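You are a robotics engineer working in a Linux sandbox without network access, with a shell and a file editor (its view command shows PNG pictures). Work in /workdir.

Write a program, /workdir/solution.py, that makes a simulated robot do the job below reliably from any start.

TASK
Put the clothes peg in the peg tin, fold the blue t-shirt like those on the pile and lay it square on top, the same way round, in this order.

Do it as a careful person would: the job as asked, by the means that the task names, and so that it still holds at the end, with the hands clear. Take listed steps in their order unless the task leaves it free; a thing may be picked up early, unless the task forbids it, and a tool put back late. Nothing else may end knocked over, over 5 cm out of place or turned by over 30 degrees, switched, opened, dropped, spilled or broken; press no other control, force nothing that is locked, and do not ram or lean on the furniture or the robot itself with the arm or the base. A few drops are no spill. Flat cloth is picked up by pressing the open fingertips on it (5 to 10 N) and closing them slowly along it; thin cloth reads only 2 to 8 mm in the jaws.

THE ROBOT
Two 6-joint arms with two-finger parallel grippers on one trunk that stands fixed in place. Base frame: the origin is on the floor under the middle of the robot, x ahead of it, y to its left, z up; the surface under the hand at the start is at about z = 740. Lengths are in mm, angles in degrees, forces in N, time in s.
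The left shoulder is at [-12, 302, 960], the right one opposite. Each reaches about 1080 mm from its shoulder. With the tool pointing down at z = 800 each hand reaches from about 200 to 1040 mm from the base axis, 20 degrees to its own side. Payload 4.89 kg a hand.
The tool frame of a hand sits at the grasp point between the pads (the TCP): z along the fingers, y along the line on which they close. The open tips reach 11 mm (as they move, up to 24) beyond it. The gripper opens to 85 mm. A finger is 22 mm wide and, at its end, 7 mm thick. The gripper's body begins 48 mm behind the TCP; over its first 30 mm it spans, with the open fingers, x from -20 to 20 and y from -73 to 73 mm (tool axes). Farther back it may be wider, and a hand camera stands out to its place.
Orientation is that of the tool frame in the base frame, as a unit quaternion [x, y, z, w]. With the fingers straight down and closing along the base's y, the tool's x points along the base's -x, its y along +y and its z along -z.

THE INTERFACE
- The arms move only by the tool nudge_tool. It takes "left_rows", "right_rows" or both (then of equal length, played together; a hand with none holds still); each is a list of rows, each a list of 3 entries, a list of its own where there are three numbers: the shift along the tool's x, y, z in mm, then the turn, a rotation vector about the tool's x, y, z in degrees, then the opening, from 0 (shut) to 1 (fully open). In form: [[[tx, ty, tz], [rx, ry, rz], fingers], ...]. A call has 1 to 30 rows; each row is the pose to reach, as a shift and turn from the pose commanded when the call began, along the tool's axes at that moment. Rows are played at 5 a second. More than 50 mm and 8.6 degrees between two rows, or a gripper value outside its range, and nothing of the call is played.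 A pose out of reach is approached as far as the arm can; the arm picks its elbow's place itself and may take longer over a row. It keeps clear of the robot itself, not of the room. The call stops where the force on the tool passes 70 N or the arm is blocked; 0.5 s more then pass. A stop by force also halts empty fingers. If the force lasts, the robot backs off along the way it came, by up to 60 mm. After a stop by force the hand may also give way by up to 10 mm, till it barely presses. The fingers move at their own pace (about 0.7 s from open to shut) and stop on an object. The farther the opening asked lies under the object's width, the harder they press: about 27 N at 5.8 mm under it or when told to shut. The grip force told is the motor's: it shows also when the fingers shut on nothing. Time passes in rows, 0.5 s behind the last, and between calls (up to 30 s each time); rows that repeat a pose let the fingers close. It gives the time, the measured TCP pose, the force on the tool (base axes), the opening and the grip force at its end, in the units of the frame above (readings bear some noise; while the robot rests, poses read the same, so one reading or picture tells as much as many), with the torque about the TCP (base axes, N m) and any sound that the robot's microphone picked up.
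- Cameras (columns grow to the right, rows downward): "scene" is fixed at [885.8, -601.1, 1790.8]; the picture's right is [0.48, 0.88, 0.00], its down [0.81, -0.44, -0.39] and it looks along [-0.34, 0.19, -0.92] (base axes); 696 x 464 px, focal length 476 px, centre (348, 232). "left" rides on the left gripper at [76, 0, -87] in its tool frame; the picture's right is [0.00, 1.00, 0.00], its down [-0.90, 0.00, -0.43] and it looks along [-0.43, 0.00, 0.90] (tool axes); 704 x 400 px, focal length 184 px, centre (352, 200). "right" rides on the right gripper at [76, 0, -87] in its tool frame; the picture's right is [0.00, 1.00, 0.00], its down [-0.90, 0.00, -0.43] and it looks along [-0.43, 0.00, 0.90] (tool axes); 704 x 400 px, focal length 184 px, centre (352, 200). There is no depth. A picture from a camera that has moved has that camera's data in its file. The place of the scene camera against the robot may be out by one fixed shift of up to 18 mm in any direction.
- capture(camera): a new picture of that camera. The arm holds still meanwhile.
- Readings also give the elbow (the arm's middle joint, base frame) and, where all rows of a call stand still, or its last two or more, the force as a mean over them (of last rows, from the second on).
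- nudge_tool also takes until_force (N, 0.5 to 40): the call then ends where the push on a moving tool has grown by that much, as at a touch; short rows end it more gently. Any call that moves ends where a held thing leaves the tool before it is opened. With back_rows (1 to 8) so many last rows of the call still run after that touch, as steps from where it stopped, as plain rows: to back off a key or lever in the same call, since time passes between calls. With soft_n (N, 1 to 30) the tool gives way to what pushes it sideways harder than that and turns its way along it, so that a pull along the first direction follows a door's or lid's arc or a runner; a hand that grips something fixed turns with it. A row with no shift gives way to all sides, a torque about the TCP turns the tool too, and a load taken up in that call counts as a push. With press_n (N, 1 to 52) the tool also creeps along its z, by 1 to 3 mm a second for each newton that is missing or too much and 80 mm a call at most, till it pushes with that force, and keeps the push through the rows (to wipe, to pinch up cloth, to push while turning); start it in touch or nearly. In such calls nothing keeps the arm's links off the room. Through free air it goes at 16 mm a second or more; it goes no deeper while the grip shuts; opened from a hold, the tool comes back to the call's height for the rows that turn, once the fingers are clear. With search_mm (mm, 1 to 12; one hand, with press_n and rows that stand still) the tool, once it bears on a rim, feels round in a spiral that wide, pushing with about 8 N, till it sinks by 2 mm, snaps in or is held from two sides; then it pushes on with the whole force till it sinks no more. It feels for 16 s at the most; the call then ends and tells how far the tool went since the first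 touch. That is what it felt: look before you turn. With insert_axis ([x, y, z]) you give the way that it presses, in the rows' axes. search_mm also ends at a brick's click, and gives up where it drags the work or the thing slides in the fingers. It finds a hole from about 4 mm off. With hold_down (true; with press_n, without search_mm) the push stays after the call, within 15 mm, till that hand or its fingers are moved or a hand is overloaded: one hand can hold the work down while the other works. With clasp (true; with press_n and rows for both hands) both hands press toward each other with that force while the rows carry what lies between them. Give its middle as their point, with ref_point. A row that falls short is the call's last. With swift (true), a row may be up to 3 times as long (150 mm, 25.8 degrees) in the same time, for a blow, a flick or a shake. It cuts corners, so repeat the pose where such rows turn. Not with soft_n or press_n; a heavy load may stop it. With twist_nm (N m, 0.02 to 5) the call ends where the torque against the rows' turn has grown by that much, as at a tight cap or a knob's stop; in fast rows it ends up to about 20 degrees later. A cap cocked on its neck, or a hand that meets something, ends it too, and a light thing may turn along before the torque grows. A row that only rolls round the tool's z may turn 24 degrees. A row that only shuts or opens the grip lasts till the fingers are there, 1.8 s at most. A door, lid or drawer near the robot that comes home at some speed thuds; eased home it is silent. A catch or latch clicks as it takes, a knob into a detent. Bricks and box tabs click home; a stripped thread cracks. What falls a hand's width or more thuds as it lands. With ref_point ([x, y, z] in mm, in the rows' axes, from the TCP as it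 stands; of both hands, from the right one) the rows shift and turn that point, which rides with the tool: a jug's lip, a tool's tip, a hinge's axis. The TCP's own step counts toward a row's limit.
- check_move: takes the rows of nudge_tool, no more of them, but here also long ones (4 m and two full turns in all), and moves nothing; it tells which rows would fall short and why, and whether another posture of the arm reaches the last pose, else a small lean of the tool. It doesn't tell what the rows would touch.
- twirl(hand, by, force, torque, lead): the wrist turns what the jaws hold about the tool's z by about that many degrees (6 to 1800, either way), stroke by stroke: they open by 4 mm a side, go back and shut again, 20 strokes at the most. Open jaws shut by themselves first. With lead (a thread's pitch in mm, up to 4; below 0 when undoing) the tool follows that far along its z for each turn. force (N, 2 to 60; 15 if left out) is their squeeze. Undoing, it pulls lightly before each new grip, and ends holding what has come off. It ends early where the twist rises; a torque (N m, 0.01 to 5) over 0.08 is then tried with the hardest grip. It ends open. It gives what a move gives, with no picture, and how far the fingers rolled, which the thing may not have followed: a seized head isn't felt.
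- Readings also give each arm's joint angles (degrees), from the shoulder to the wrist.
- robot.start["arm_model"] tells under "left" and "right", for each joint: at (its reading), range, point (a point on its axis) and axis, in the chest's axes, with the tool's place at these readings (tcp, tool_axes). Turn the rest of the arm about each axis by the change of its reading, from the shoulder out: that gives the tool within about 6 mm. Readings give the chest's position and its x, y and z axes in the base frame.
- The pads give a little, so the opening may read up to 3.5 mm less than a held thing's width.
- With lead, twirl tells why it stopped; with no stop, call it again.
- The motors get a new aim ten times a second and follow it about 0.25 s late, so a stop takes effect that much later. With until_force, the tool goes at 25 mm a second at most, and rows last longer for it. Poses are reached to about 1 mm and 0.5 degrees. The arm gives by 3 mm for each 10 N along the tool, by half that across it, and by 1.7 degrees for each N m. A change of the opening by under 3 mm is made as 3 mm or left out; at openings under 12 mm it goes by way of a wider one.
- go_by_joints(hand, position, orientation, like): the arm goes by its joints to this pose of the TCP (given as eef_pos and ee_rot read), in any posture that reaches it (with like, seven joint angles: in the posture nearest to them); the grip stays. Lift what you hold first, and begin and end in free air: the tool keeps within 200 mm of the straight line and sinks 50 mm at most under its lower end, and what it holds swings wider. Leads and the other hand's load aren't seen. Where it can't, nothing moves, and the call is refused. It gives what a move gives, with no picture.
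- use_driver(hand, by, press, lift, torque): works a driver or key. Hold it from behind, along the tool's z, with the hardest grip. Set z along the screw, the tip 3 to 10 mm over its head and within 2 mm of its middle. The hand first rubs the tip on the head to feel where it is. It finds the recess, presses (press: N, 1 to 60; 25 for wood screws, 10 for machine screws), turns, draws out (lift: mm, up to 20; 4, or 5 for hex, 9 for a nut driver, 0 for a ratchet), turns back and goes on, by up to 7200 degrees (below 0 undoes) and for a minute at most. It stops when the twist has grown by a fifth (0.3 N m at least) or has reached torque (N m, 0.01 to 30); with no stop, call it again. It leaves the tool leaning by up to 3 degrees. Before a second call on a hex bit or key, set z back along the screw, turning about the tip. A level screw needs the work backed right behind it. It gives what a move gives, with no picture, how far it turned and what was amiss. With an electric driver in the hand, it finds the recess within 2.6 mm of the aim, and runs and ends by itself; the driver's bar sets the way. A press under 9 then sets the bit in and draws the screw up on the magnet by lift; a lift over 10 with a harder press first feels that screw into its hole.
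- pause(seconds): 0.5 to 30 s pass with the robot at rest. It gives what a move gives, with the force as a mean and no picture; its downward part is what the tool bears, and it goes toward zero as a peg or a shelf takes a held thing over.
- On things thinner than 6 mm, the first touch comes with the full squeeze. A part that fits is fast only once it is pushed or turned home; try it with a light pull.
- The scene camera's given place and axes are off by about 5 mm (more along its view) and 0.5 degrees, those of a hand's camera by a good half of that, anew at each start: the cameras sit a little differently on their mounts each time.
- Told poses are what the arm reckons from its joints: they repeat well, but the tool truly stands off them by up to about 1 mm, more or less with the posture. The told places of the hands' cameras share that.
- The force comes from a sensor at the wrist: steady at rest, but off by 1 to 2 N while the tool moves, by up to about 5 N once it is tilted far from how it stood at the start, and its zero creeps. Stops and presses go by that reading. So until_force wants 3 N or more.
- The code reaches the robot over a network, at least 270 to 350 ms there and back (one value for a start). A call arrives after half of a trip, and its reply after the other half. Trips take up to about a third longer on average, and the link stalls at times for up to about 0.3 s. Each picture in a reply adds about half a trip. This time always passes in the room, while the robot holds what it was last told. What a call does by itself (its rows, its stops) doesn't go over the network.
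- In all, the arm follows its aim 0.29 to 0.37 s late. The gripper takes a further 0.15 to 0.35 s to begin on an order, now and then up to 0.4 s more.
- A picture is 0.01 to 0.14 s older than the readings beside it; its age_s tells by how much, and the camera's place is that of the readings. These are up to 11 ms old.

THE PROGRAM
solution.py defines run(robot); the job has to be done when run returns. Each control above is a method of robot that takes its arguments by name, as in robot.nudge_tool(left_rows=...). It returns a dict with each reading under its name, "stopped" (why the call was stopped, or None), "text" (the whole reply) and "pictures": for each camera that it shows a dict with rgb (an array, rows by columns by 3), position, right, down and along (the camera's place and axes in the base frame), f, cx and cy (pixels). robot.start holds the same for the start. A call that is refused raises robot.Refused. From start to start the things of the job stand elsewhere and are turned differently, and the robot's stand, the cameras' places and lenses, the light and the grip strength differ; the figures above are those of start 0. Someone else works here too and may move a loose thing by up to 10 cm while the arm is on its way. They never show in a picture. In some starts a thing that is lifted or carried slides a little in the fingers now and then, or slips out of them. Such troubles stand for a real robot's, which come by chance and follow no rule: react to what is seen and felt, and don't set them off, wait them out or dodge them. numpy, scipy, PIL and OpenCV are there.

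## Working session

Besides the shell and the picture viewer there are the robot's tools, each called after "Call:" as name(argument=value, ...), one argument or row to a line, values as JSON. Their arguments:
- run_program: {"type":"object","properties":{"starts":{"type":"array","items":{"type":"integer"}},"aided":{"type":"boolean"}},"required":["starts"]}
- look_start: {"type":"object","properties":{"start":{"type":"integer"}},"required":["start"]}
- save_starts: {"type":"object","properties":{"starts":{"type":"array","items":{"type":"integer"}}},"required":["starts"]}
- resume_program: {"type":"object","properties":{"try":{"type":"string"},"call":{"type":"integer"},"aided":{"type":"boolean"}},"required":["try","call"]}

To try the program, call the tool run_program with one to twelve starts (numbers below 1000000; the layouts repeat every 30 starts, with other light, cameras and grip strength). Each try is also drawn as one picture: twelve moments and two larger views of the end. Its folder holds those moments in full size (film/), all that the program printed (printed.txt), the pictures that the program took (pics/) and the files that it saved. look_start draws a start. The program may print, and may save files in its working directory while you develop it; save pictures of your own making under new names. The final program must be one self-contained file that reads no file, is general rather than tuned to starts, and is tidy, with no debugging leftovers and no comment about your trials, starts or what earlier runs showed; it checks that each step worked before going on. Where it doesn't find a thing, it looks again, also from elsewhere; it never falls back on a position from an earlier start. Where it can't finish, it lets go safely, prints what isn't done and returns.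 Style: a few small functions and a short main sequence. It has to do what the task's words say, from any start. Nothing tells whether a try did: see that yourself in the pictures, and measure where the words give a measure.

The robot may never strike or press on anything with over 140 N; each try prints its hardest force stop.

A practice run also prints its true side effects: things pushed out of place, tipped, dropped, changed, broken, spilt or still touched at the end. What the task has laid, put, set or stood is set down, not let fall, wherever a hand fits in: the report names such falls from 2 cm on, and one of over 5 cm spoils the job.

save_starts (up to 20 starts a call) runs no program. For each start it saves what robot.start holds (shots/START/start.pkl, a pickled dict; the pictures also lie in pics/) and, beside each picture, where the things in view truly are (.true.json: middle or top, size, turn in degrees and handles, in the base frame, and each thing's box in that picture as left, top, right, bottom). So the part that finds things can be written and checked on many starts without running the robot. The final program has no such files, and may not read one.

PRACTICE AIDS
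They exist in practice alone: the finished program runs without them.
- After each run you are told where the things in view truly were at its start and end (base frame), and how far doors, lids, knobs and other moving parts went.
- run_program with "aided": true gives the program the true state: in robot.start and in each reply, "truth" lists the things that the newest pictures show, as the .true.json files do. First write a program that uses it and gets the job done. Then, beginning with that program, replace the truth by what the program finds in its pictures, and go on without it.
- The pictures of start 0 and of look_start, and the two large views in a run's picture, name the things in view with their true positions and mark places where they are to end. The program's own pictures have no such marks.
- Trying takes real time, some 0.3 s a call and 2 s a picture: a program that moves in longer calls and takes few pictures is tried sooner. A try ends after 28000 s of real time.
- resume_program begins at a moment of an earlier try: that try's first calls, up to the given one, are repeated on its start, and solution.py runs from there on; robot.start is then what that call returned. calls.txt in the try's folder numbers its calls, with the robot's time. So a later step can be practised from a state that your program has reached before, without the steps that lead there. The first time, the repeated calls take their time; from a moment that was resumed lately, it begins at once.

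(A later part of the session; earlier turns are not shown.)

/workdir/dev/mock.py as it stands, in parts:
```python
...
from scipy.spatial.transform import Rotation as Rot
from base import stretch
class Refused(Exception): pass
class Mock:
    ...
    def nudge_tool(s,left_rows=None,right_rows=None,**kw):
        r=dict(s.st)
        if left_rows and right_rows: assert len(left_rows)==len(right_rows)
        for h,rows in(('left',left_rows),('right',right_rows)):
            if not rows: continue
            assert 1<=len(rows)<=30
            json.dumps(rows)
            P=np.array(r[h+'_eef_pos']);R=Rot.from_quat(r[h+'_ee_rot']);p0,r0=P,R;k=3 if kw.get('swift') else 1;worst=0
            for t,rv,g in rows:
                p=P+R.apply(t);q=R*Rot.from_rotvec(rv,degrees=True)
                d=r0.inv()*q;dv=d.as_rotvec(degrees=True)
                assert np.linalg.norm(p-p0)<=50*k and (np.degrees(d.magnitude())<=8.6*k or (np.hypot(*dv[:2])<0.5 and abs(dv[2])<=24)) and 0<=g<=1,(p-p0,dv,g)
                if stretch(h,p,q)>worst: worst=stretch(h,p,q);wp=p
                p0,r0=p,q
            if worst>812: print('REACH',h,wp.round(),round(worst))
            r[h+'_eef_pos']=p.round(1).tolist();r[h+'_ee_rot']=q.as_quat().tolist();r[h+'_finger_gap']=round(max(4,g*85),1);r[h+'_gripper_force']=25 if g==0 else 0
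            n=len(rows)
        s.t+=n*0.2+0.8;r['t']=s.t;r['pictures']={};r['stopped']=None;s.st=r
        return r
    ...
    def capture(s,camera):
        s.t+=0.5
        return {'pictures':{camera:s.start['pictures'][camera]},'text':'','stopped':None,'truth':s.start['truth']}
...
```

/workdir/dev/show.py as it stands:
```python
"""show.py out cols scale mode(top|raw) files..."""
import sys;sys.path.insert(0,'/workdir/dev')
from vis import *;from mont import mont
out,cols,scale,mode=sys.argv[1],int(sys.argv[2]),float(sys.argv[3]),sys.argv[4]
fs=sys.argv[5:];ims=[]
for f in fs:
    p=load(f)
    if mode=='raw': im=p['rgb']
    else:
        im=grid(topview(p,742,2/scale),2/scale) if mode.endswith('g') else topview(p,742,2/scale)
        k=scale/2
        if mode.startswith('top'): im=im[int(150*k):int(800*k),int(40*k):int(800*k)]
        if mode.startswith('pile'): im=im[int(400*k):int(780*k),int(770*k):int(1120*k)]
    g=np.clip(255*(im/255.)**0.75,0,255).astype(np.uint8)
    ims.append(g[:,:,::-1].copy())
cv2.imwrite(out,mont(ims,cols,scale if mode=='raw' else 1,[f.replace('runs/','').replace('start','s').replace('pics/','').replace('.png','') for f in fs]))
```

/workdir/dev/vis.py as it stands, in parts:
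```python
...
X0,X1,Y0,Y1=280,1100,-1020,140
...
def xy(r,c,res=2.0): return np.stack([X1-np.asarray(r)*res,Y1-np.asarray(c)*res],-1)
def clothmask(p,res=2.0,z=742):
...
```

View /workdir/dev/m1.png

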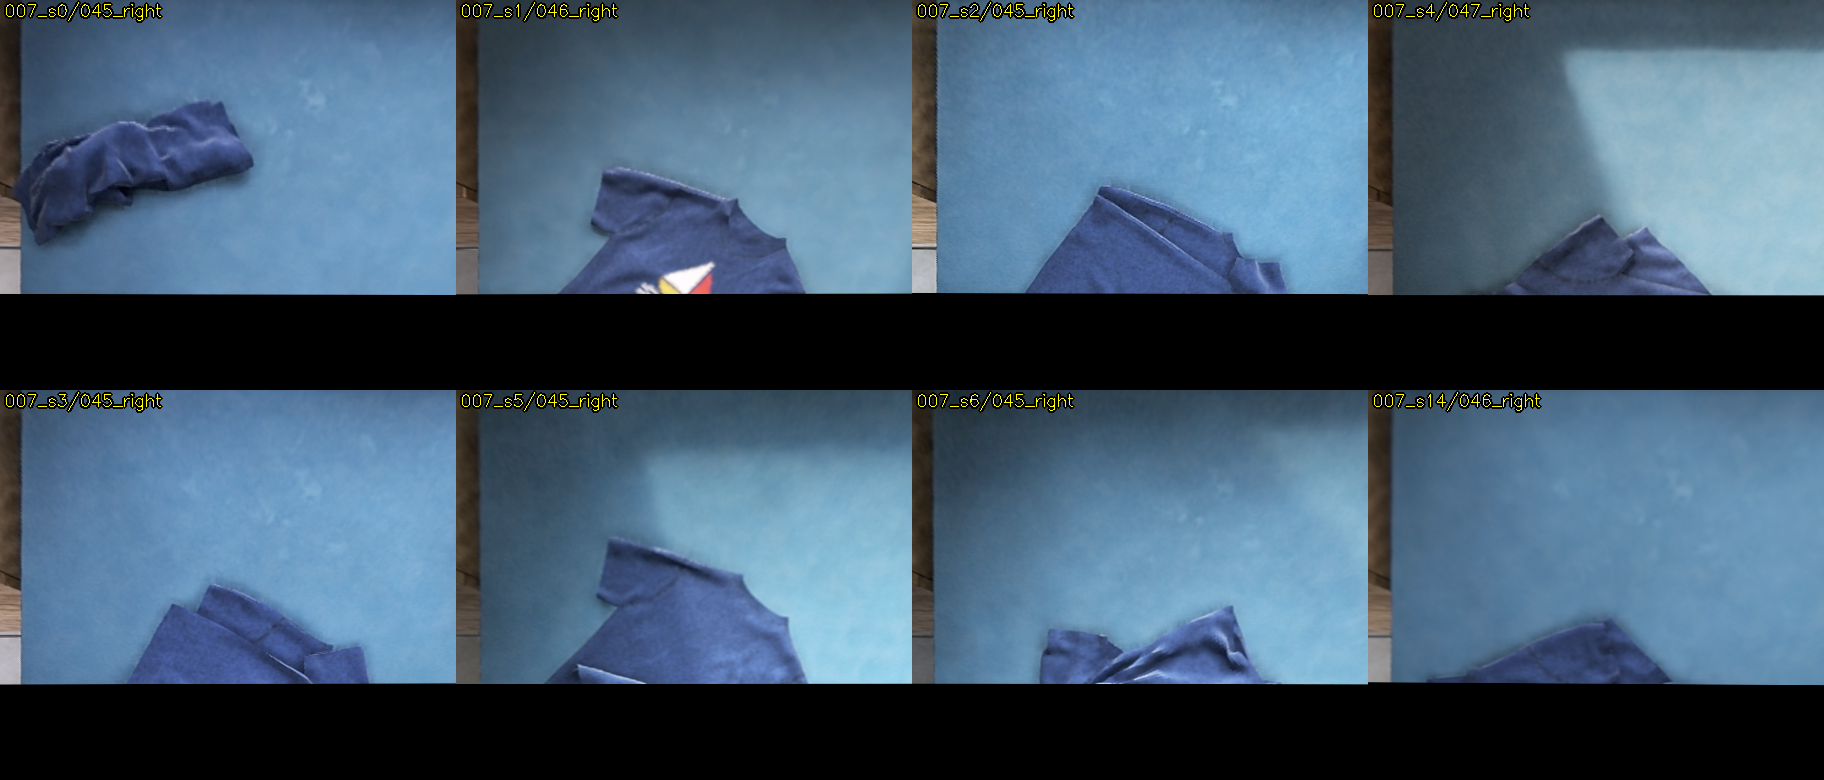

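View /workdir/dev/m2.png

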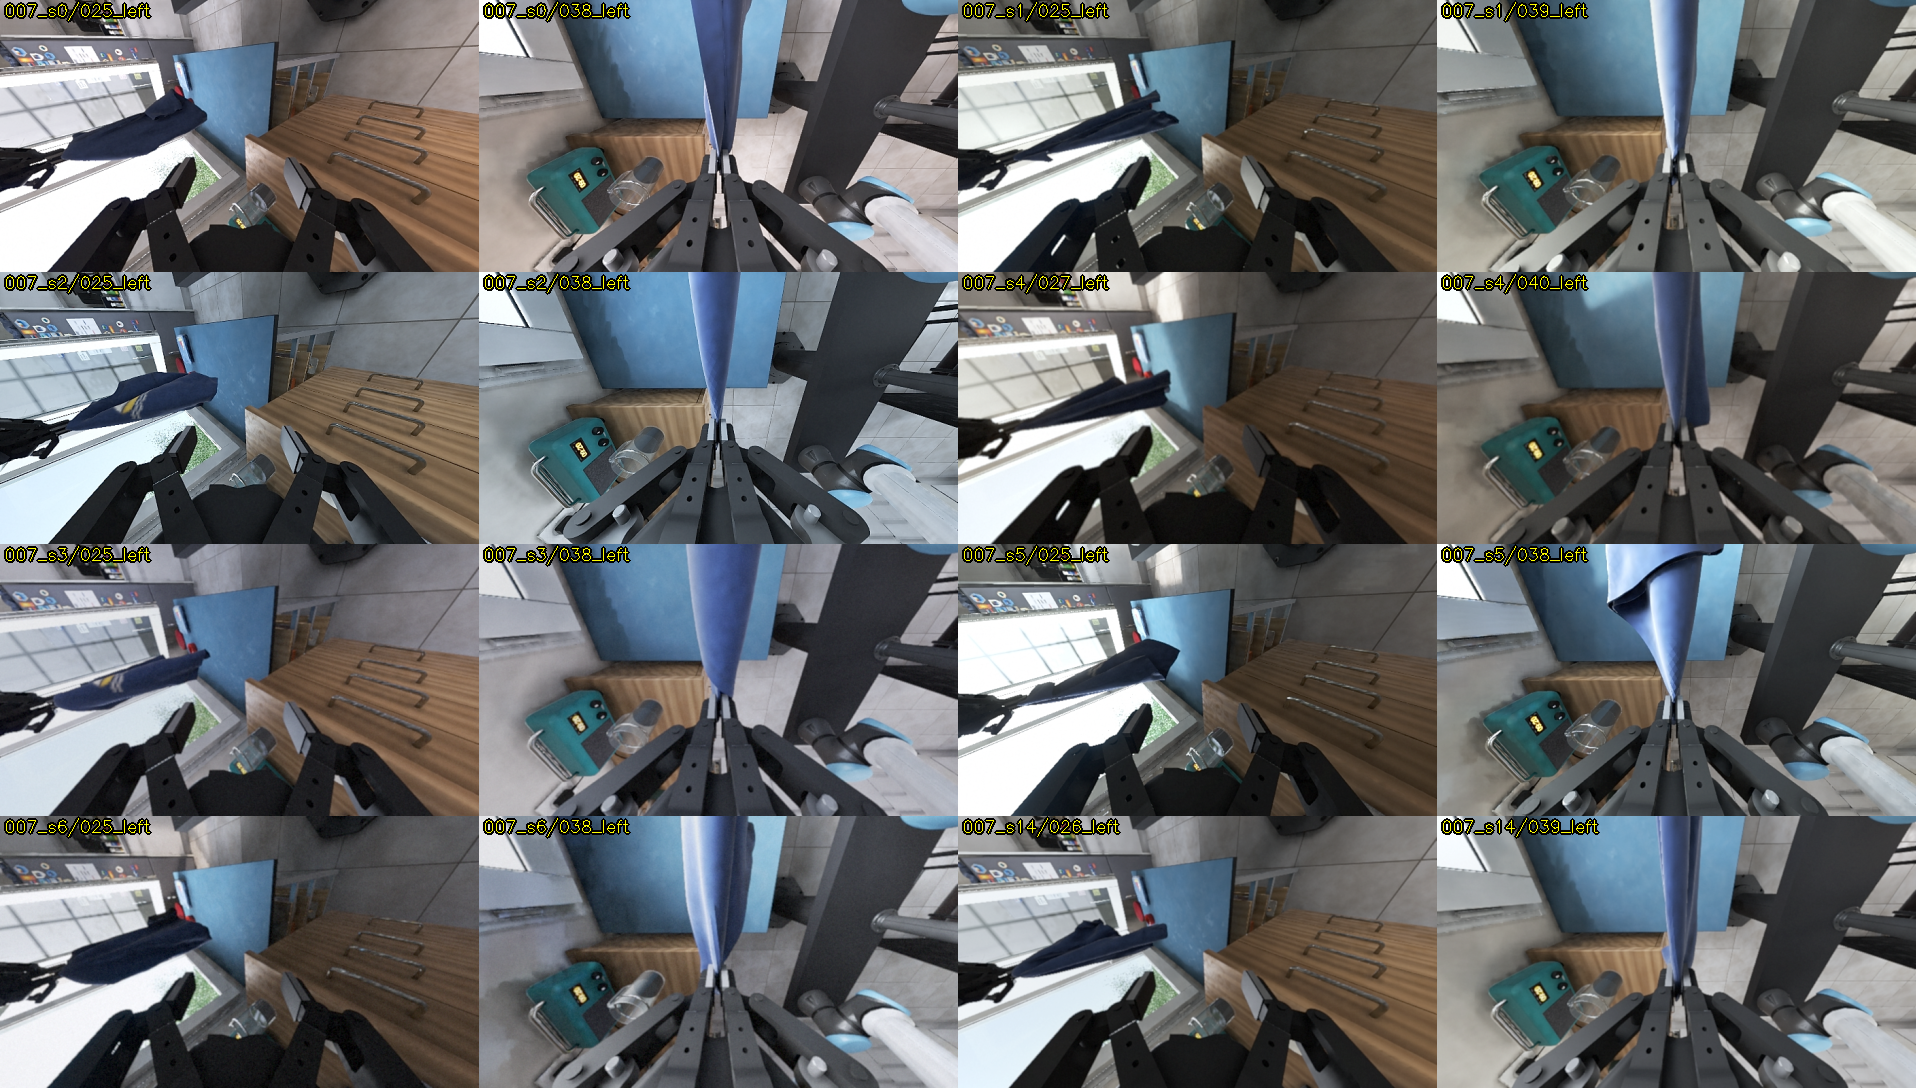

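```bash
cd /workdir; python3 dev/show.py dev/m1.png 4 1.2 top $(for s in 0 1 2 4 3 5 6 14; do ls runs/007_start$s/pics/*scene.png | tail -1; done; for s in 0 1 2 4 3 5 6 14; do ls runs/007_start$s/pics/*left.png | sed -n 3p; done); for s in 1 2 4 3 5 6 14; do echo $s; grep -E '^#(14|19|23|27|28|31|34) ' runs/007_start$s/log.txt | cut -c1-170; done
```

```text
1
#14 cap right [[526, -261, 779], [577, -206, 777], [698, -344, 742], [486, -314, 741]] [580.0, -317.0, 778.0] 0.35 796.0
#19 cap left [[614, -85, 878], [524, -95, 1023], [570, -174, 1325], [495, -187, 919]] [602.0, -165.0, 1145.0] 0.11 1355.0
#23 cap left [[623, -86, 752], [521, -232, 782], [567, -573, 797], [474, -205, 741]] [590.0, -394.0, 742.0] 0.37 827.0
#27 [  315 t=82.5]  l [561, -21, 1197] F[0.4, -1.3, -0.4] g4.8/33 r [559, -499, 1199] F[0.5, 1.4, -0.8] g4.3/9 
#28 cap scene [[574, 4, 1184], [532, -205, 1029], [570, -523, 1167], [557, -162, 910]] [557.0, -400.0, 1000.0] 0.15 1197.0
#31 [  354 t=88.9]  l [420, -20, 790] F[0.7, -1.3, 0.2] g4.8/33 r [421, -500, 790] F[0.4, 0.8, 0.4] g4.3/9 
#34 cap scene [[423, 8, 752], [529, -211, 742], [424, -511, 748], [672, -164, 744]] [574.0, -401.0, 742.0] 0.59 779.0
2
#14 cap right [[685, -190, 741], [623, -210, 754], [544, -228, 741], [689, -281, 741]] [515.0, -275.0, 754.0] 0.27 829.0
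#19 cap left [[600, -181, 1000], [539, -87, 892], [510, -159, 987], [554, -170, 1256]] [537.0, -194.0, 1223.0] 0.12 1350.0
#23 cap left [[592, -292, 742], [590, -86, 748], [482, -238, 743], [555, -524, 741]] [515.0, -489.0, 742.0] 0.45 823.0
#27 [  265 t=71.5]  l [561, -21, 1197] F[-0.5, -2.0, -0.9] g3.5/25 r [560, -500, 1199] F[-0.1, 1.9, -0.8] g3.8/25 
#28 cap scene [[581, -204, 967], [563, -1, 1189], [547, -221, 936], [561, -489, 1095]] [552.0, -447.0, 1068.0] 0.15 1193.0
#31 [  303 t=78.0]  l [420, -19, 791] F[-0.3, -2.2, 0.1] g3.5/25 r [420, -502, 791] F[0.4, 2.0, 0.1] g3.8/25 
#34 cap scene [[623, -209, 757], [397, -25, 755], [641, -226, 743], [497, -504, 741]] [515.0, -454.0, 742.0] 0.53 768.0
4
#14 cap right [[655, -428, 746], [675, -392, 742], [583, -250, 741], [684, -255, 741]] [601.0, -99.0, 744.0] 0.35 821.0
#19 cap left [[566, -166, 1318], [561, -164, 1116], [607, -150, 895], [569, -190, 1030]] [587.0, -106.0, 944.0] 0.1 1354.0
#23 cap left [[564, -565, 790], [557, -398, 742], [612, -118, 741], [571, -304, 741]] [576.0, -141.0, 747.0] 0.38 827.0
#27 [  329 t=84.6]  l [559, -20, 1197] F[-0.1, -3.9, 0.2] g4.8/37 r [561, -498, 1201] F[0.2, 6.1, 0.8] g4.0/38 
#28 cap scene [[569, -512, 1159], [568, -325, 1012], [554, -5, 1127], [581, -237, 1009]] [565.0, -36.0, 1168.0] 0.17 1197.0
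#31 [  369 t=90.7]  l [423, -20, 790] F[0.5, -5.1, 0.0] g4.8/38 r [420, -503, 789] F[0.4, 5.8, 0.8] g4.0/38 
#34 cap scene [[419, -531, 742], [579, -358, 742], [454, -54, 741], [591, -272, 751]] [420.0, -103.0, 774.0] 0.47 776.0
3
#14 cap right [[682, -220, 742], [610, -194, 742], [509, -327, 741], [690, -306, 741]] [617.0, -326.0, 741.0] 0.28 824.0
#19 cap left [[633, -153, 1034], [549, -87, 930], [560, -170, 1091], [575, -161, 1255]] [561.0, -120.0, 1330.0] 0.1 1357.0
#23 cap left [[654, -264, 741], [524, -119, 742], [567, -350, 741], [576, -524, 741]] [558.0, -521.0, 804.0] 0.35 831.0
#27 [  306 t=75.5]  l [557, -23, 1198] F[-0.7, -2.0, -0.1] g4.0/11 r [560, -500, 1201] F[0.1, 2.5, -0.6] g7.2/17 
#28 cap scene [[592, -189, 1016], [563, -5, 1172], [564, -265, 975], [566, -499, 1094]] [566.0, -465.0, 1131.0] 0.2 1199.0
#31 [  344 t=81.6]  l [420, -18, 790] F[0.5, -2.4, 0.5] g4.0/11 r [418, -499, 790] F[0.3, 2.7, -0.2] g7.2/18 
#34 cap scene [[583, -191, 742], [419, -43, 750], [622, -268, 744], [510, -512, 742]] [470.0, -476.0, 742.0] 0.52 769.0
5
#14 cap right [[529, -258, 761], [579, -203, 746], [650, -277, 757], [469, -317, 741]] [683.0, -243.0, 742.0] 0.27 826.0
#19 cap left [[519, -86, 1018], [542, -82, 869], [578, -104, 923], [557, -175, 1316]] [612.0, -163.0, 1159.0] 0.13 1352.0
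#23 cap left [[522, -213, 757], [553, -75, 742], [606, -147, 744], [559, -574, 787]] [662.0, -397.0, 743.0] 0.44 824.0
#27 [  292 t=75.9]  l [561, -20, 1196] F[0.1, -0.8, 0.1] g3.5/7 r [561, -500, 1200] F[0.1, 0.8, -0.2] g3.9/31 
#28 cap scene [[523, -149, 1146], [560, 7, 1179], [566, -179, 881], [556, -522, 1157]] [572.0, -413.0, 1002.0] 0.21 1194.0
#31 [  328 t=82.0]  l [419, -20, 790] F[0.8, -1.0, 0.3] g3.5/7 r [420, -500, 790] F[0.7, 0.5, -0.2] g3.9/32 
#34 cap scene [[421, -146, 741], [407, 2, 758], [699, -166, 745], [399, -501, 747]] [595.0, -404.0, 742.0] 0.65 777.0
6
#14 cap right [[671, -272, 742], [614, -321, 751], [608, -263, 788], [508, -228, 741]] [616.0, -151.0, 775.0] 0.3 804.0
#19 cap left [[567, -129, 1325], [545, -181, 1314], [468, -149, 1017], [567, -170, 1009]] [566.0, -46.0, 953.0] 0.12 1354.0
#23 cap left [[567, -524, 797], [560, -567, 779], [480, -292, 741], [581, -290, 741]] [578.0, -152.0, 759.0] 0.35 828.0
#27 [  310 t=76.5]  l [562, -21, 1199] F[-0.8, -6.4, 0.4] g4.8/25 r [560, -497, 1200] F[0.0, 6.6, -0.8] g3.6/25 
#28 cap scene [[575, -418, 1067], [552, -488, 1146], [508, -179, 1032], [565, -101, 1032]] [565.0, 0.0, 1183.0] 0.21 1195.0
#31 [  344 t=82.5]  l [421, -19, 790] F[0.1, -8.1, 0.5] g4.8/25 r [420, -502, 790] F[0.7, 8.4, -0.2] g3.6/25 
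#34 cap scene [[534, -454, 742], [437, -517, 742], [530, -206, 741], [536, -130, 749]] [403.0, -83.0, 765.0] 0.41 781.0
14
#14 cap right [[555, -367, 748], [574, -304, 741], [599, -227, 741], [695, -286, 741]] [602.0, -99.0, 742.0] 0.31 826.0
#19 cap left [[556, -178, 1329], [475, -160, 1133], [567, -138, 928], [518, -184, 1111]] [591.0, -114.0, 1001.0] 0.12 1363.0
#23 cap left [[562, -576, 800], [530, -392, 741], [585, -161, 741], [568, -366, 741]] [580.0, -186.0, 746.0] 0.33 837.0
#27 [  323 t=81.3]  l [557, -23, 1197] F[0.1, -8.6, -0.3] g6.8/22 r [561, -498, 1199] F[-0.5, 7.7, -0.9] g5.3/45 
#28 cap scene [[560, -523, 1170], [563, -308, 1000], [560, -20, 1140], [583, -298, 1034]] [563.0, -68.0, 1157.0] 0.15 1205.0
#31 [  368 t=87.3]  l [422, -18, 792] F[0.3, -9.4, -0.5] g6.5/23 r [420, -500, 791] F[0.0, 9.1, 0.0] g5.3/44 
#34 cap scene [[438, -487, 751], [554, -304, 742], [451, -6, 741], [558, -280, 761]] [453.0, -49.0, 747.0] 0.43 779.0
```

View /workdir/dev/m1.png

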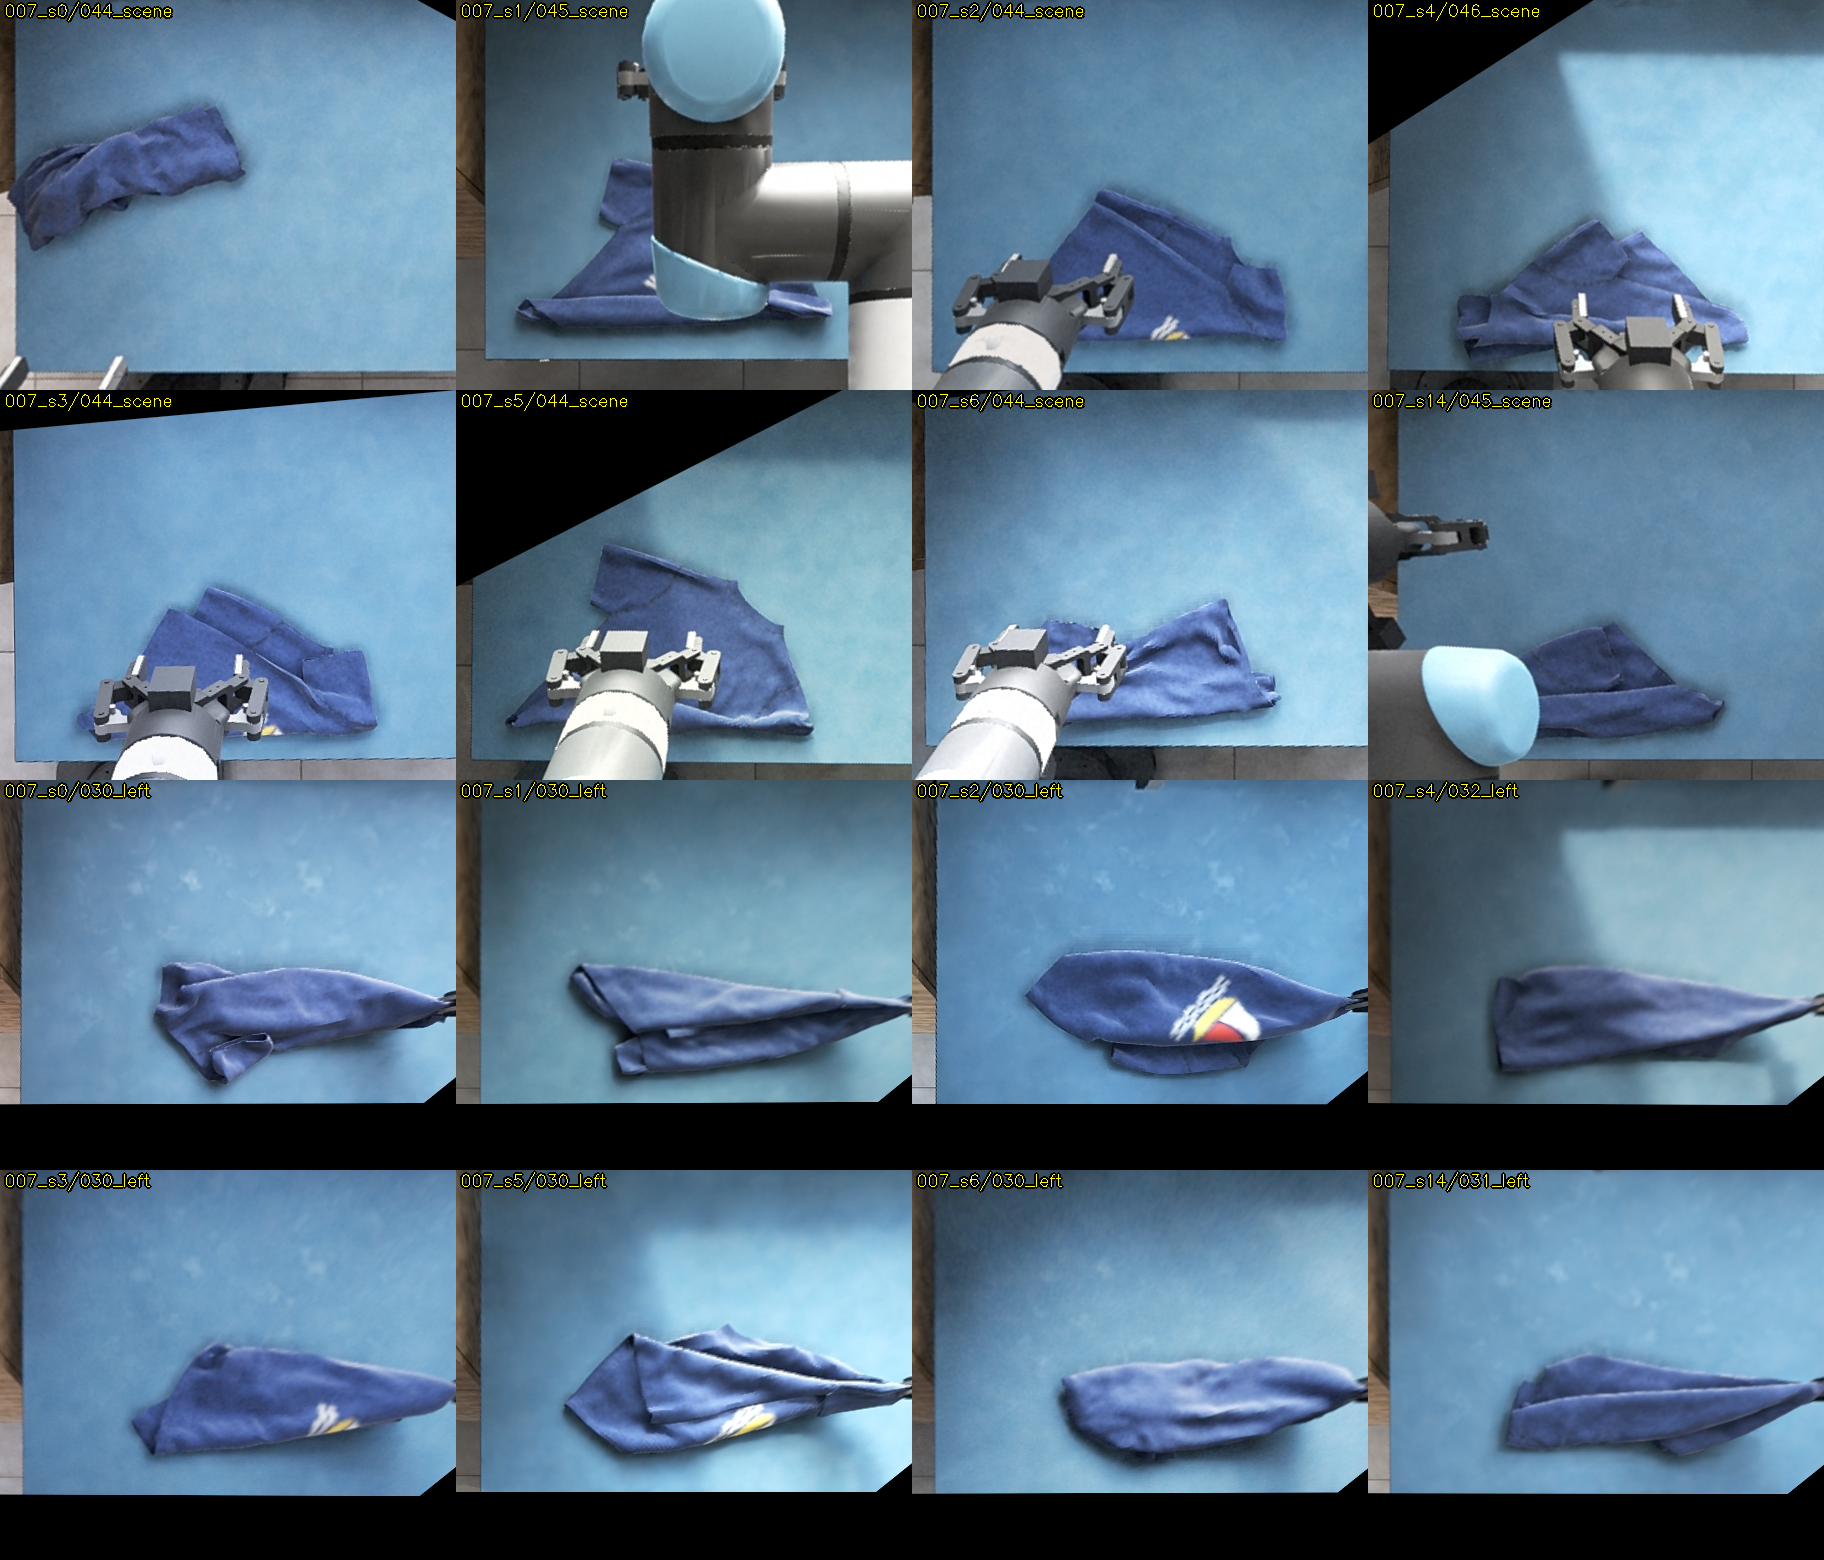

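```bash
cd /workdir; cat > dev/mot.py <<'E'
import time
import cv2
import numpy as np
from scipy.spatial.transform import Rotation

TABLE = 740.0
HANDS = ("left", "right")
SHOULDER = {"left": np.array([60.0, 420.0, 960.0]), "right": np.array([60.0, -420.0, 960.0])}
SIDE = {"left": 1, "right": -1}
DOWN = Rotation.from_quat([0, 1, 0, 0])
YAW_RANGE = {"left": (-150, 100), "right": (-110, 125)}
REACH = 800
PARK = {"left": (420, 130, 1130, 0, 0, 0), "right": (420, -560, 1130, 0, 0, 0)}
OVERVIEW = (620, -280, 1213, 0, 0, 0)
_log=None
def log(*a):
    global _log
    if _log is None: _log=open('log.txt','a')
    print(*a,file=_log,flush=True)
def startno():
    import re,os
    return int(re.search(r'start(\d+)',os.getcwd()).group(1))

class Setback(Exception):
    """A step did not go as planned."""

def unit(v):
    return np.asarray(v, float) / (np.linalg.norm(v) + 1e-9)

def heading(v):
    return float(np.degrees(np.arctan2(v[1], v[0])))

def along(degrees):
    return np.array([np.cos(np.radians(degrees)), np.sin(np.radians(degrees))])

def rotation(pose):
    lean = Rotation.from_rotvec([pose[5], -pose[4], 0], degrees=True)
    return lean * Rotation.from_euler("z", pose[3], degrees=True) * DOWN

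def arm_shape(hand, pose):
    """Balls (x, y, z, radius) that cover an arm, and its length from shoulder to wrist."""
    side_axis, _, axis = rotation(pose).as_matrix().T
    tcp = np.asarray(pose[:3], float)
    wrist3 = tcp - 242 * axis
    out = wrist3 - SHOULDER[hand]
    turn = np.arctan2(out[1], out[0]) + SIDE[hand] * np.arcsin(min(1, 127 / np.hypot(*out[:2])))
    ahead = np.array([np.cos(turn), np.sin(turn), 0])
    across = np.array([-ahead[1], ahead[0], 0])
    wrist2 = wrist3 - 100 * unit(np.cross(axis, across))
    wrist1 = wrist2 + 127 * SIDE[hand] * across
    span = wrist1 - SHOULDER[hand]
    length = np.linalg.norm(span)
    rise = np.arcsin(span[2] / length) + np.arccos(min(1, (length**2 + 425**2 - 392**2) / (850 * length)))
    elbow = SHOULDER[hand] + 425 * (np.cos(rise) * ahead + [0, 0, np.sin(rise)])
    chain = [(*(tcp - 10 * axis), 25), (*(tcp - 70 * axis), 62), (*(tcp - 140 * axis), 45),
             (*(wrist3 - 20 * axis), 55), (*wrist2, 60), (*wrist1, 55), (*elbow, 60)]
    balls = [np.linspace(a, b, 5) for a, b in zip(chain, chain[1:])]
    return np.vstack(balls + [[(*(tcp + 76 * side_axis - 92 * axis), 32)]]), length

def gap(balls, others):
    apart = np.linalg.norm(balls[:, None, :3] - others[None, :, :3], axis=2)
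    return (apart - balls[:, None, 3] - others[None, :, 3]).min()

def reaching(hand, pose):
    """The pose, leaning away from its shoulder as far as the arm needs to get there."""
    pose = np.array(pose, float)
    outward = unit(pose[:2] - SHOULDER[hand][:2])
    while arm_shape(hand, pose)[1] > REACH - 15 and np.hypot(*pose[4:]) < 55:
        pose[4:] += 2 * outward
    return pose

def wrap_yaw(hand, yaw, period=180):
    low, high = YAW_RANGE[hand]
    return [y for y in yaw + period * np.arange(-3, 4) if low <= y <= high]

class Arms:
    def __init__(self, robot):
        self.robot = robot
        self.state = robot.start
        self.opening = {h: min(1,robot.start[h+'_finger_gap']/85) if robot.start[h+'_gripper_force']<5 else 0 for h in HANDS}
        self.n=0;self.t0=time.time();self.truth={t['name']:t for t in robot.start.get('truth',[])}

    def pose(self, hand):
        turn = Rotation.from_quat(self.state[hand + "_ee_rot"])
        axis = turn.apply([0, 0, 1])
        lean = unit(axis[:2]) * np.degrees(np.arccos(np.clip(-axis[2], -1, 1)))
        level = Rotation.from_rotvec([lean[1], -lean[0], 0], degrees=True).inv() * turn
        middle = np.mean(YAW_RANGE[hand])
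        yaw = (heading(level.apply([-1, 0, 0])) - middle + 180) % 360 - 180 + middle
        return np.array([*self.state[hand + "_eef_pos"], yaw, *lean])

    def gap(self, hand):
        return self.state[hand + "_finger_gap"]

    def play(self, paths, **options):
        """Plays equally long lists of (pose, opening); tells why the robot stopped early, if it did."""
        count = len(next(iter(paths.values())))
        for first in range(0, count, 30):
            rows = {}
            for hand, path in paths.items():
                now = self.pose(hand)
                back = rotation(now).inv()
                rows[hand + "_rows"] = [
                    [back.apply(pose[:3] - now[:3]).tolist(),
                     (back * rotation(pose)).as_rotvec(degrees=True).tolist(), float(opening)]
                    for pose, opening in path[first:first + 30]]
                self.opening[hand] = rows[hand + "_rows"][-1][2]
            self.state = r = self.robot.nudge_tool(**rows, **options)
            self.n+=1;log(f"#{self.n} [{time.time()-self.t0:.0f} t={r['t']:.0f}] {options or ''}",*[f"{h[0]} {self.pose(h).round().astype(int).tolist()} F{r[h+'_force']} g{r[h+'_finger_gap']}/{r[h+'_gripper_force']:.0f}" for h in paths],(r['stopped'] or '')[:80])
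            if self.state["stopped"]:
                if "as much as was asked" in self.state["stopped"]:
                    return True
                raise Setback(self.state["stopped"])
            for hand, path in paths.items():
                aim = path[:first + 30][-1][0]
                if "press_n" not in options and np.linalg.norm(self.pose(hand)[:3] - aim[:3]) > 12:
                    log(r['text'][:400])
                    raise Setback(f"the {hand} hand fell short")
        return False

    def move(self, ways, step=45, opening=None, **options):
        """Moves hands together through equally long lists of poses, at most `step` mm a row."""
        ways = {h: np.vstack([self.pose(h), w]) for h, w in ways.items()}
        paths = {h: [] for h in ways}
        legs = len(next(iter(ways.values()))) - 1
        for leg, size in enumerate(np.broadcast_to(step, legs)):
            change = np.array([w[leg + 1] - w[leg] for w in ways.values()])
            count = max(1, np.linalg.norm(change[:, :3], axis=1).max() / size,
                        np.linalg.norm(change[:, 3:], axis=1).max() / 7.5)
            for hand, way in ways.items():
                jaws = self.opening[hand] if opening is None else opening
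                paths[hand] += [(p, jaws) for p in np.linspace(way[leg], way[leg + 1], int(np.ceil(count)) + 1)[1:]]
        return self.play(paths, **options)

    def jaws(self, hands, *openings, **options):
        self.play({h: [(self.pose(h), o) for o in openings] for h in hands}, **options)

    def look(self, camera):
        r=self.robot.capture(camera=camera);self.n+=1
        self.truth.update({t['name']:t for t in r.get('truth',[])})
        t=self.truth.get('blue t-shirt')
        log(f'#{self.n} cap {camera}',*(([[round(x) for x in c] for c in t['own_corners']],t['neck'],t['lies_open'],t['top_z']) if t else ()))
        return r["pictures"][camera]

def raised(pose, by):
    return np.asarray(pose, float) + [0, 0, by, 0, 0, 0]

def pinch_choices(hand, spot, ridge):
    """(cost, pose, balls) for pinches at a spot that raise a ridge along about that heading."""
    choices = []
    for off in (0, -20, 20, -40, 40, -65, 65, 90):
        for yaw in wrap_yaw(hand, ridge + off):
            for lean in (0, -12, 12, -24, 24, -36):
                height = 24 * np.cos(np.radians(lean)) + 11 * abs(np.sin(np.radians(lean)))
                pose = np.array([*spot, TABLE + height + 2, yaw, *(lean * along(yaw))])
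                balls, length = arm_shape(hand, pose)
                if max(length, arm_shape(hand, raised(pose, 70))[1]) < REACH:
                    choices.append((abs(off) + abs(lean) + abs(yaw) / 20, pose, balls))
    return sorted(choices, key=lambda c: c[0])

def plan_pinches(targets):
    """Poses for {hand: (spot, ridge)} that the arms reach clear of each other, or None."""
    choices = {h: pinch_choices(h, *t) for h, t in targets.items()}
    if not all(choices.values()):
        return None
    if len(targets) == 1:
        return {h: c[0][1] for h, c in choices.items()}
    pairs = sorted(((a, b) for a in choices["left"] for b in choices["right"]), key=lambda p: p[0][0] + p[1][0])
    return next(({"left": a[1], "right": b[1]} for a, b in pairs if gap(a[2], b[2]) > 30), None)

def pinch(arms, poses, opening=0.6):
    arms.move({h: [reaching(h, raised(p, 170)), raised(p, 60), p] for h, p in poses.items()}, step=[45, 45, 30], opening=opening)
    arms.jaws(poses, *np.linspace(opening, 0, 6), 0, press_n=7)
    for hand in poses:
        if arms.gap(hand) < 1.5:
            raise Setback(f"the {hand} hand caught no cloth")

def let_go(arms, hands, opening=0.6):
    arms.jaws(hands, opening)
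    arms.move({h: [raised(arms.pose(h), 50), reaching(h, raised(arms.pose(h), 170))] for h in hands})

def overview(arms):
    arms.move({"left": [PARK["left"]], "right": [OVERVIEW]}, opening=1)
    return arms.look("right")

def spread(arms, width, yaws=None, end_x=400, mid_y=-240, hang=450):
    """Lifts the shirt in both hands, pulls it taut and lays it down toward the robot."""
    now = {h: arms.pose(h) for h in HANDS}
    if yaws is None:
        turn = 90 - heading(now["left"][:2] - now["right"][:2])
        yaws = {h: np.clip(now[h][3] + turn, *YAW_RANGE[h]) for h in HANDS}
    def both(x, z, width):
        apart = max(0, 330 - width) / 8
        return {h: reaching(h, (x, mid_y + SIDE[h] * width / 2, z, yaws[h], 0, -SIDE[h] * apart)) for h in HANDS}
    top = TABLE + hang + 50
    arms.move({h: [reaching(h, raised(now[h], 100)), both(620, top, width)[h]] for h in HANDS})
    arms.move({h: [p] for h, p in both(620, top, width + 200).items()}, step=8, until_force=3)
    width = arms.pose("left")[1] - arms.pose("right")[1] - 12
    log('width',width)
    far = end_x + hang - 10
    way = [both(far, top - 20, width), both(far - 40, top - 120, width), both(end_x + 60, TABLE + 80, width), both(end_x, TABLE + 34, width)]
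    arms.move({h: [w[h] for w in way] for h in HANDS}, step=[35, 30, 40, 30])
    let_go(arms, HANDS)

def peg_aided(a):
    a.move({'left':[PARK['left']],'right':[(480,-350,1050,0,0,0)]},opening=0.6)
    for i in range(3):
        pg=a.truth['clothes peg'];yaw=(pg['yaw']+70)%180-70;x,y,_=pg['centre']
        a.move({'right':[(x,y,900,yaw,0,0)]});a.look('right')
        if np.hypot(*(np.array(a.truth['clothes peg']['centre'][:2])-(x,y)))<3: break
    a.move({'right':[(x,y,767,yaw,0,0)]});a.jaws(['right'],0)
    tn=a.truth['peg tin']['centre']
    a.move({'right':[(x,y,950,yaw,0,0),(*tn[:2],950,yaw,0,0),(*tn[:2],772,yaw,0,0)]})
    let_go(a,['right'],0.4)
E
cat > solution.py <<'E'
import sys; sys.path.insert(0,'/workdir/dev')
from mot import *
from vis import *
def mask(p):
    p=dict(p);p['rgb']=p['rgb'].copy();p['rgb'][228:]=0
    return clothmask(p)[0]
def tip(m,d):
    P=xy(*np.nonzero(m)); s=P@d
    k=(s>s.max()-26)&(s<s.max()-12)&(np.linalg.norm(P-P[s.argmax()],axis=1)<40)
    return P[k].mean(0),heading(d)
def corner(m,c):
    P=xy(*np.nonzero(m)); k=np.linalg.norm(P-c[:2],axis=1)<60
    d=unit(P[k].mean(0)-c[:2]) if k.any() else np.array([1,0])
    return np.array(c[:2])+18*d,heading(d)
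def diagonal(a,m):
    P=xy(*np.nonzero(m)); c=P.mean(0); d=unit(P[np.linalg.norm(P-c,axis=1).argmax()]-c)
    pinch(a,plan_pinches({'right':tip(m,d)}))
    p=a.pose('right')
    a.move({'right':[raised(p,120),reaching('right',(560,-120,1300,p[3],0,0)),reaching('right',(560,-60,1270,p[3],0,0)),(560,-520,820,p[3],0,0)],
            'left':[PARK['left']]*3+[(500,-60,1100,0,0,0)]})
    m=mask(a.look('left'))
    q=tip(m,np.array([0,1.]))
    pinch(a,plan_pinches({'left':q}))
    spread(a,np.linalg.norm(a.pose('left')[:2]-a.pose('right')[:2])-20,hang=340,end_x=430)
def run(robot):
    a=Arms(robot)
    peg_aided(a)
    n=startno()
    kind=['hem','side','tip'][n%3]
    diag=True
    for i in range(4):
        m=mask(overview(a))
        t=a.truth['blue t-shirt'];C=np.array(t['own_corners'])
        if t['lies_open']>0.93: break
        try:
            if t['lies_open']<0.45: diagonal(a,m);continue
            dt=cv2.distanceTransform(m.astype(np.uint8),cv2.DIST_L2,3)*2
            depth=[dt[int(np.clip((X1-c[0])/2,0,409)),int(np.clip((Y1-c[1])/2,0,579))]+(99 if np.sort(np.linalg.norm(C-c,axis=1))[1]<35 else 0) for c in C]
            pairs=[(0,1,'hem'),(0,2,'side'),(1,3,'side'),(2,3,'tip')]
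            pairs.sort(key=lambda p:max(depth[p[0]],depth[p[1]],15)+(0 if p[2]==kind else 5)+C[list(p[:2]),0].sum()/1000)
            for i,j,k in pairs:
                if C[i,:2]@along(80)<C[j,:2]@along(80): i,j=j,i
                ps=plan_pinches({'left':corner(m,C[i]),'right':corner(m,C[j])})
                if ps: break
            log('PAIR',i,j,k,depth)
            pinch(a,ps)
            spread(a,{'hem':220,'side':290,'tip':370}[k])
        except Setback as e:
            log('SETBACK',e);let_go(a,HANDS,1)
    else: overview(a)
E
sed -i 's/from base import stretch/from base import stretch/; s/r\[.stopped.\]=None;s.st=r/r["stopped"]=None;s.st=r/' dev/mock.py
python3 - <<'E'
s=open('/workdir/dev/mock.py').read()
s=s.replace("            for t,rv,g in rows:","            if 'until_force' in kw: rows=rows[:max(1,len(rows)//3)]\n            for t,rv,g in rows:")
s=s.replace('r["stopped"]=None;','r["stopped"]="as much as was asked" if "until_force" in kw else None;')
open('/workdir/dev/mock.py','w').write(s)
E
python3 dev/mock.py 0; head -30 /tmp/mock_start0/log.txt | cut -c1-200
```

```text
time 170
#1 [0 t=2]  l [420, 130, 1130, 0, 0, 0] F[0.0, 0.0, 0.0] g51.0/0 r [480, -350, 1050, 0, 0, 0] F[0.0, 0.0, 0.0] g51.0/0 
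#2 [0 t=5]  r [554, -98, 900, 80, 0, 0] F[0.0, 0.0, 0.0] g51.0/0 
#3 cap right [[565, -323, 741], [585, -374, 742], [568, -483, 741], [500, -327, 741]] [557.0, -396.0, 796.0] 0.18 857.0
#4 [0 t=7]  r [554, -98, 767, 80, 0, 0] F[0.0, 0.0, 0.0] g51.0/0 
#5 [0 t=8]  r [554, -98, 767, 80, 0, 0] F[0.0, 0.0, 0.0] g4/25 
#6 [0 t=14]  r [722, -810, 772, 80, 0, 0] F[0.0, 0.0, 0.0] g4/25 
#7 [0 t=15]  r [722, -810, 772, 80, 0, 0] F[0.0, 0.0, 0.0] g34.0/0 
#8 [0 t=17]  r [722, -810, 942, 80, 0, 0] F[0.0, 0.0, 0.0] g34.0/0 
#9 [0 t=20]  l [420, 130, 1130, 0, 0, 0] F[0.0, 0.0, 0.0] g85.0/0 r [620, -280, 1213, 0, 0, 0] F[0.0, 0.0, 0.0] g85.0/0 
#10 cap right [[565, -323, 741], [585, -374, 742], [568, -483, 741], [500, -327, 741]] [557.0, -396.0, 796.0] 0.18 857.0
#11 [0 t=25]  r [580, -461, 766, -77, 0, 0] F[0.0, 0.0, 0.0] g51.0/0 
#12 [0 t=27] {'press_n': 7} r [580, -461, 766, -77, 0, 0] F[0.0, 0.0, 0.0] g4/25 
#13 [0 t=34]  r [560, -459, 880, -77, 0, 0] F[0.0, 0.0, 0.0] g4/25 l [489, -35, 1104, 0, 0, 0] F[0.0, 0.0, 0.0] g85.0/0 
#14 [0 t=35]  r [560, -520, 820, -77, 0, 0] F[0.0, 0.0, 0.0] g4/25 l [500, -60, 1100, 0, 0, 0] F[0.0, 0.0, 0.0] g85.0/0 
#15 cap left [[565, -323, 741], [585, -374, 742], [568, -483, 741], [500, -327, 741]] [557.0, -396.0, 796.0] 0.18 857.0
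#16 [0 t=40]  l [562, -301, 766, -90, 0, 0] F[0.0, 0.0, 0.0] g51.0/0 
#17 [0 t=42] {'press_n': 7} l [562, -301, 766, -90, 0, 0] F[0.0, 0.0, 0.0] g4/25 
#18 [0 t=45]  l [620, -141, 1130, -90, 0, -16] F[0.0, 0.0, 0.0] g4/25 r [620, -339, 1130, -77, 0, 16] F[0.0, 0.0, 0.0] g4/25 
#19 [0 t=46] {'until_force': 3} l [620, -110, 1130, -90, 0, -11] F[0.0, 0.0, 0.0] g4/25 r [620, -370, 1130, -77, 0, 11] F[0.0, 0.0, 0.0] g4/25 as much as was asked
width 248.39999999999998
#20 [0 t=51]  l [430, -116, 774, -90, 0, -10] F[0.0, 0.0, 0.0] g4/25 r [430, -364, 774, -77, 0, 10] F[0.0, 0.0, 0.0] g4/25 
#21 [0 t=52]  l [430, -116, 774, -90, 0, -10] F[0.0, 0.0, 0.0] g51.0/0 r [430, -364, 774, -77, 0, 10] F[0.0, 0.0, 0.0] g51.0/0 
#22 [0 t=54]  l [430, -116, 944, -90, 0, -10] F[0.0, 0.0, 0.0] g51.0/0 r [430, -364, 944, -77, 0, 10] F[0.0, 0.0, 0.0] g51.0/0 
#23 [0 t=57]  l [420, 130, 1130, 0, 0, 0] F[0.0, 0.0, 0.0] g85.0/0 r [620, -280, 1213, 0, 0, 0] F[0.0, 0.0, 0.0] g85.0/0 
#24 cap right [[565, -323, 741], [585, -374, 742], [568, -483, 741], [500, -327, 741]] [557.0, -396.0, 796.0] 0.18 857.0
#25 [0 t=62]  r [580, -461, 766, -77, 0, 0] F[0.0, 0.0, 0.0] g51.0/0 
#26 [0 t=64] {'press_n': 7} r [580, -461, 766, -77, 0, 0] F[0.0, 0.0, 0.0] g4/25 
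#27 [0 t=71]  r [560, -459, 880, -77, 0, 0] F[0.0, 0.0, 0.0] g4/25 l [489, -35, 1104, 0, 0, 0] F[0.0, 0.0, 0.0] g85.0/0 
#28 [0 t=72]  r [560, -520, 820, -77, 0, 0] F[0.0, 0.0, 0.0] g4/25 l [500, -60, 1100, 0, 0, 0] F[0.0, 0.0, 0.0] g85.0/0 
#29 cap left [[565, -323, 741], [585, -374, 742], [568, -483, 741], [500, -327, 741]] [557.0, -396.0, 796.0] 0.18 857.0
```

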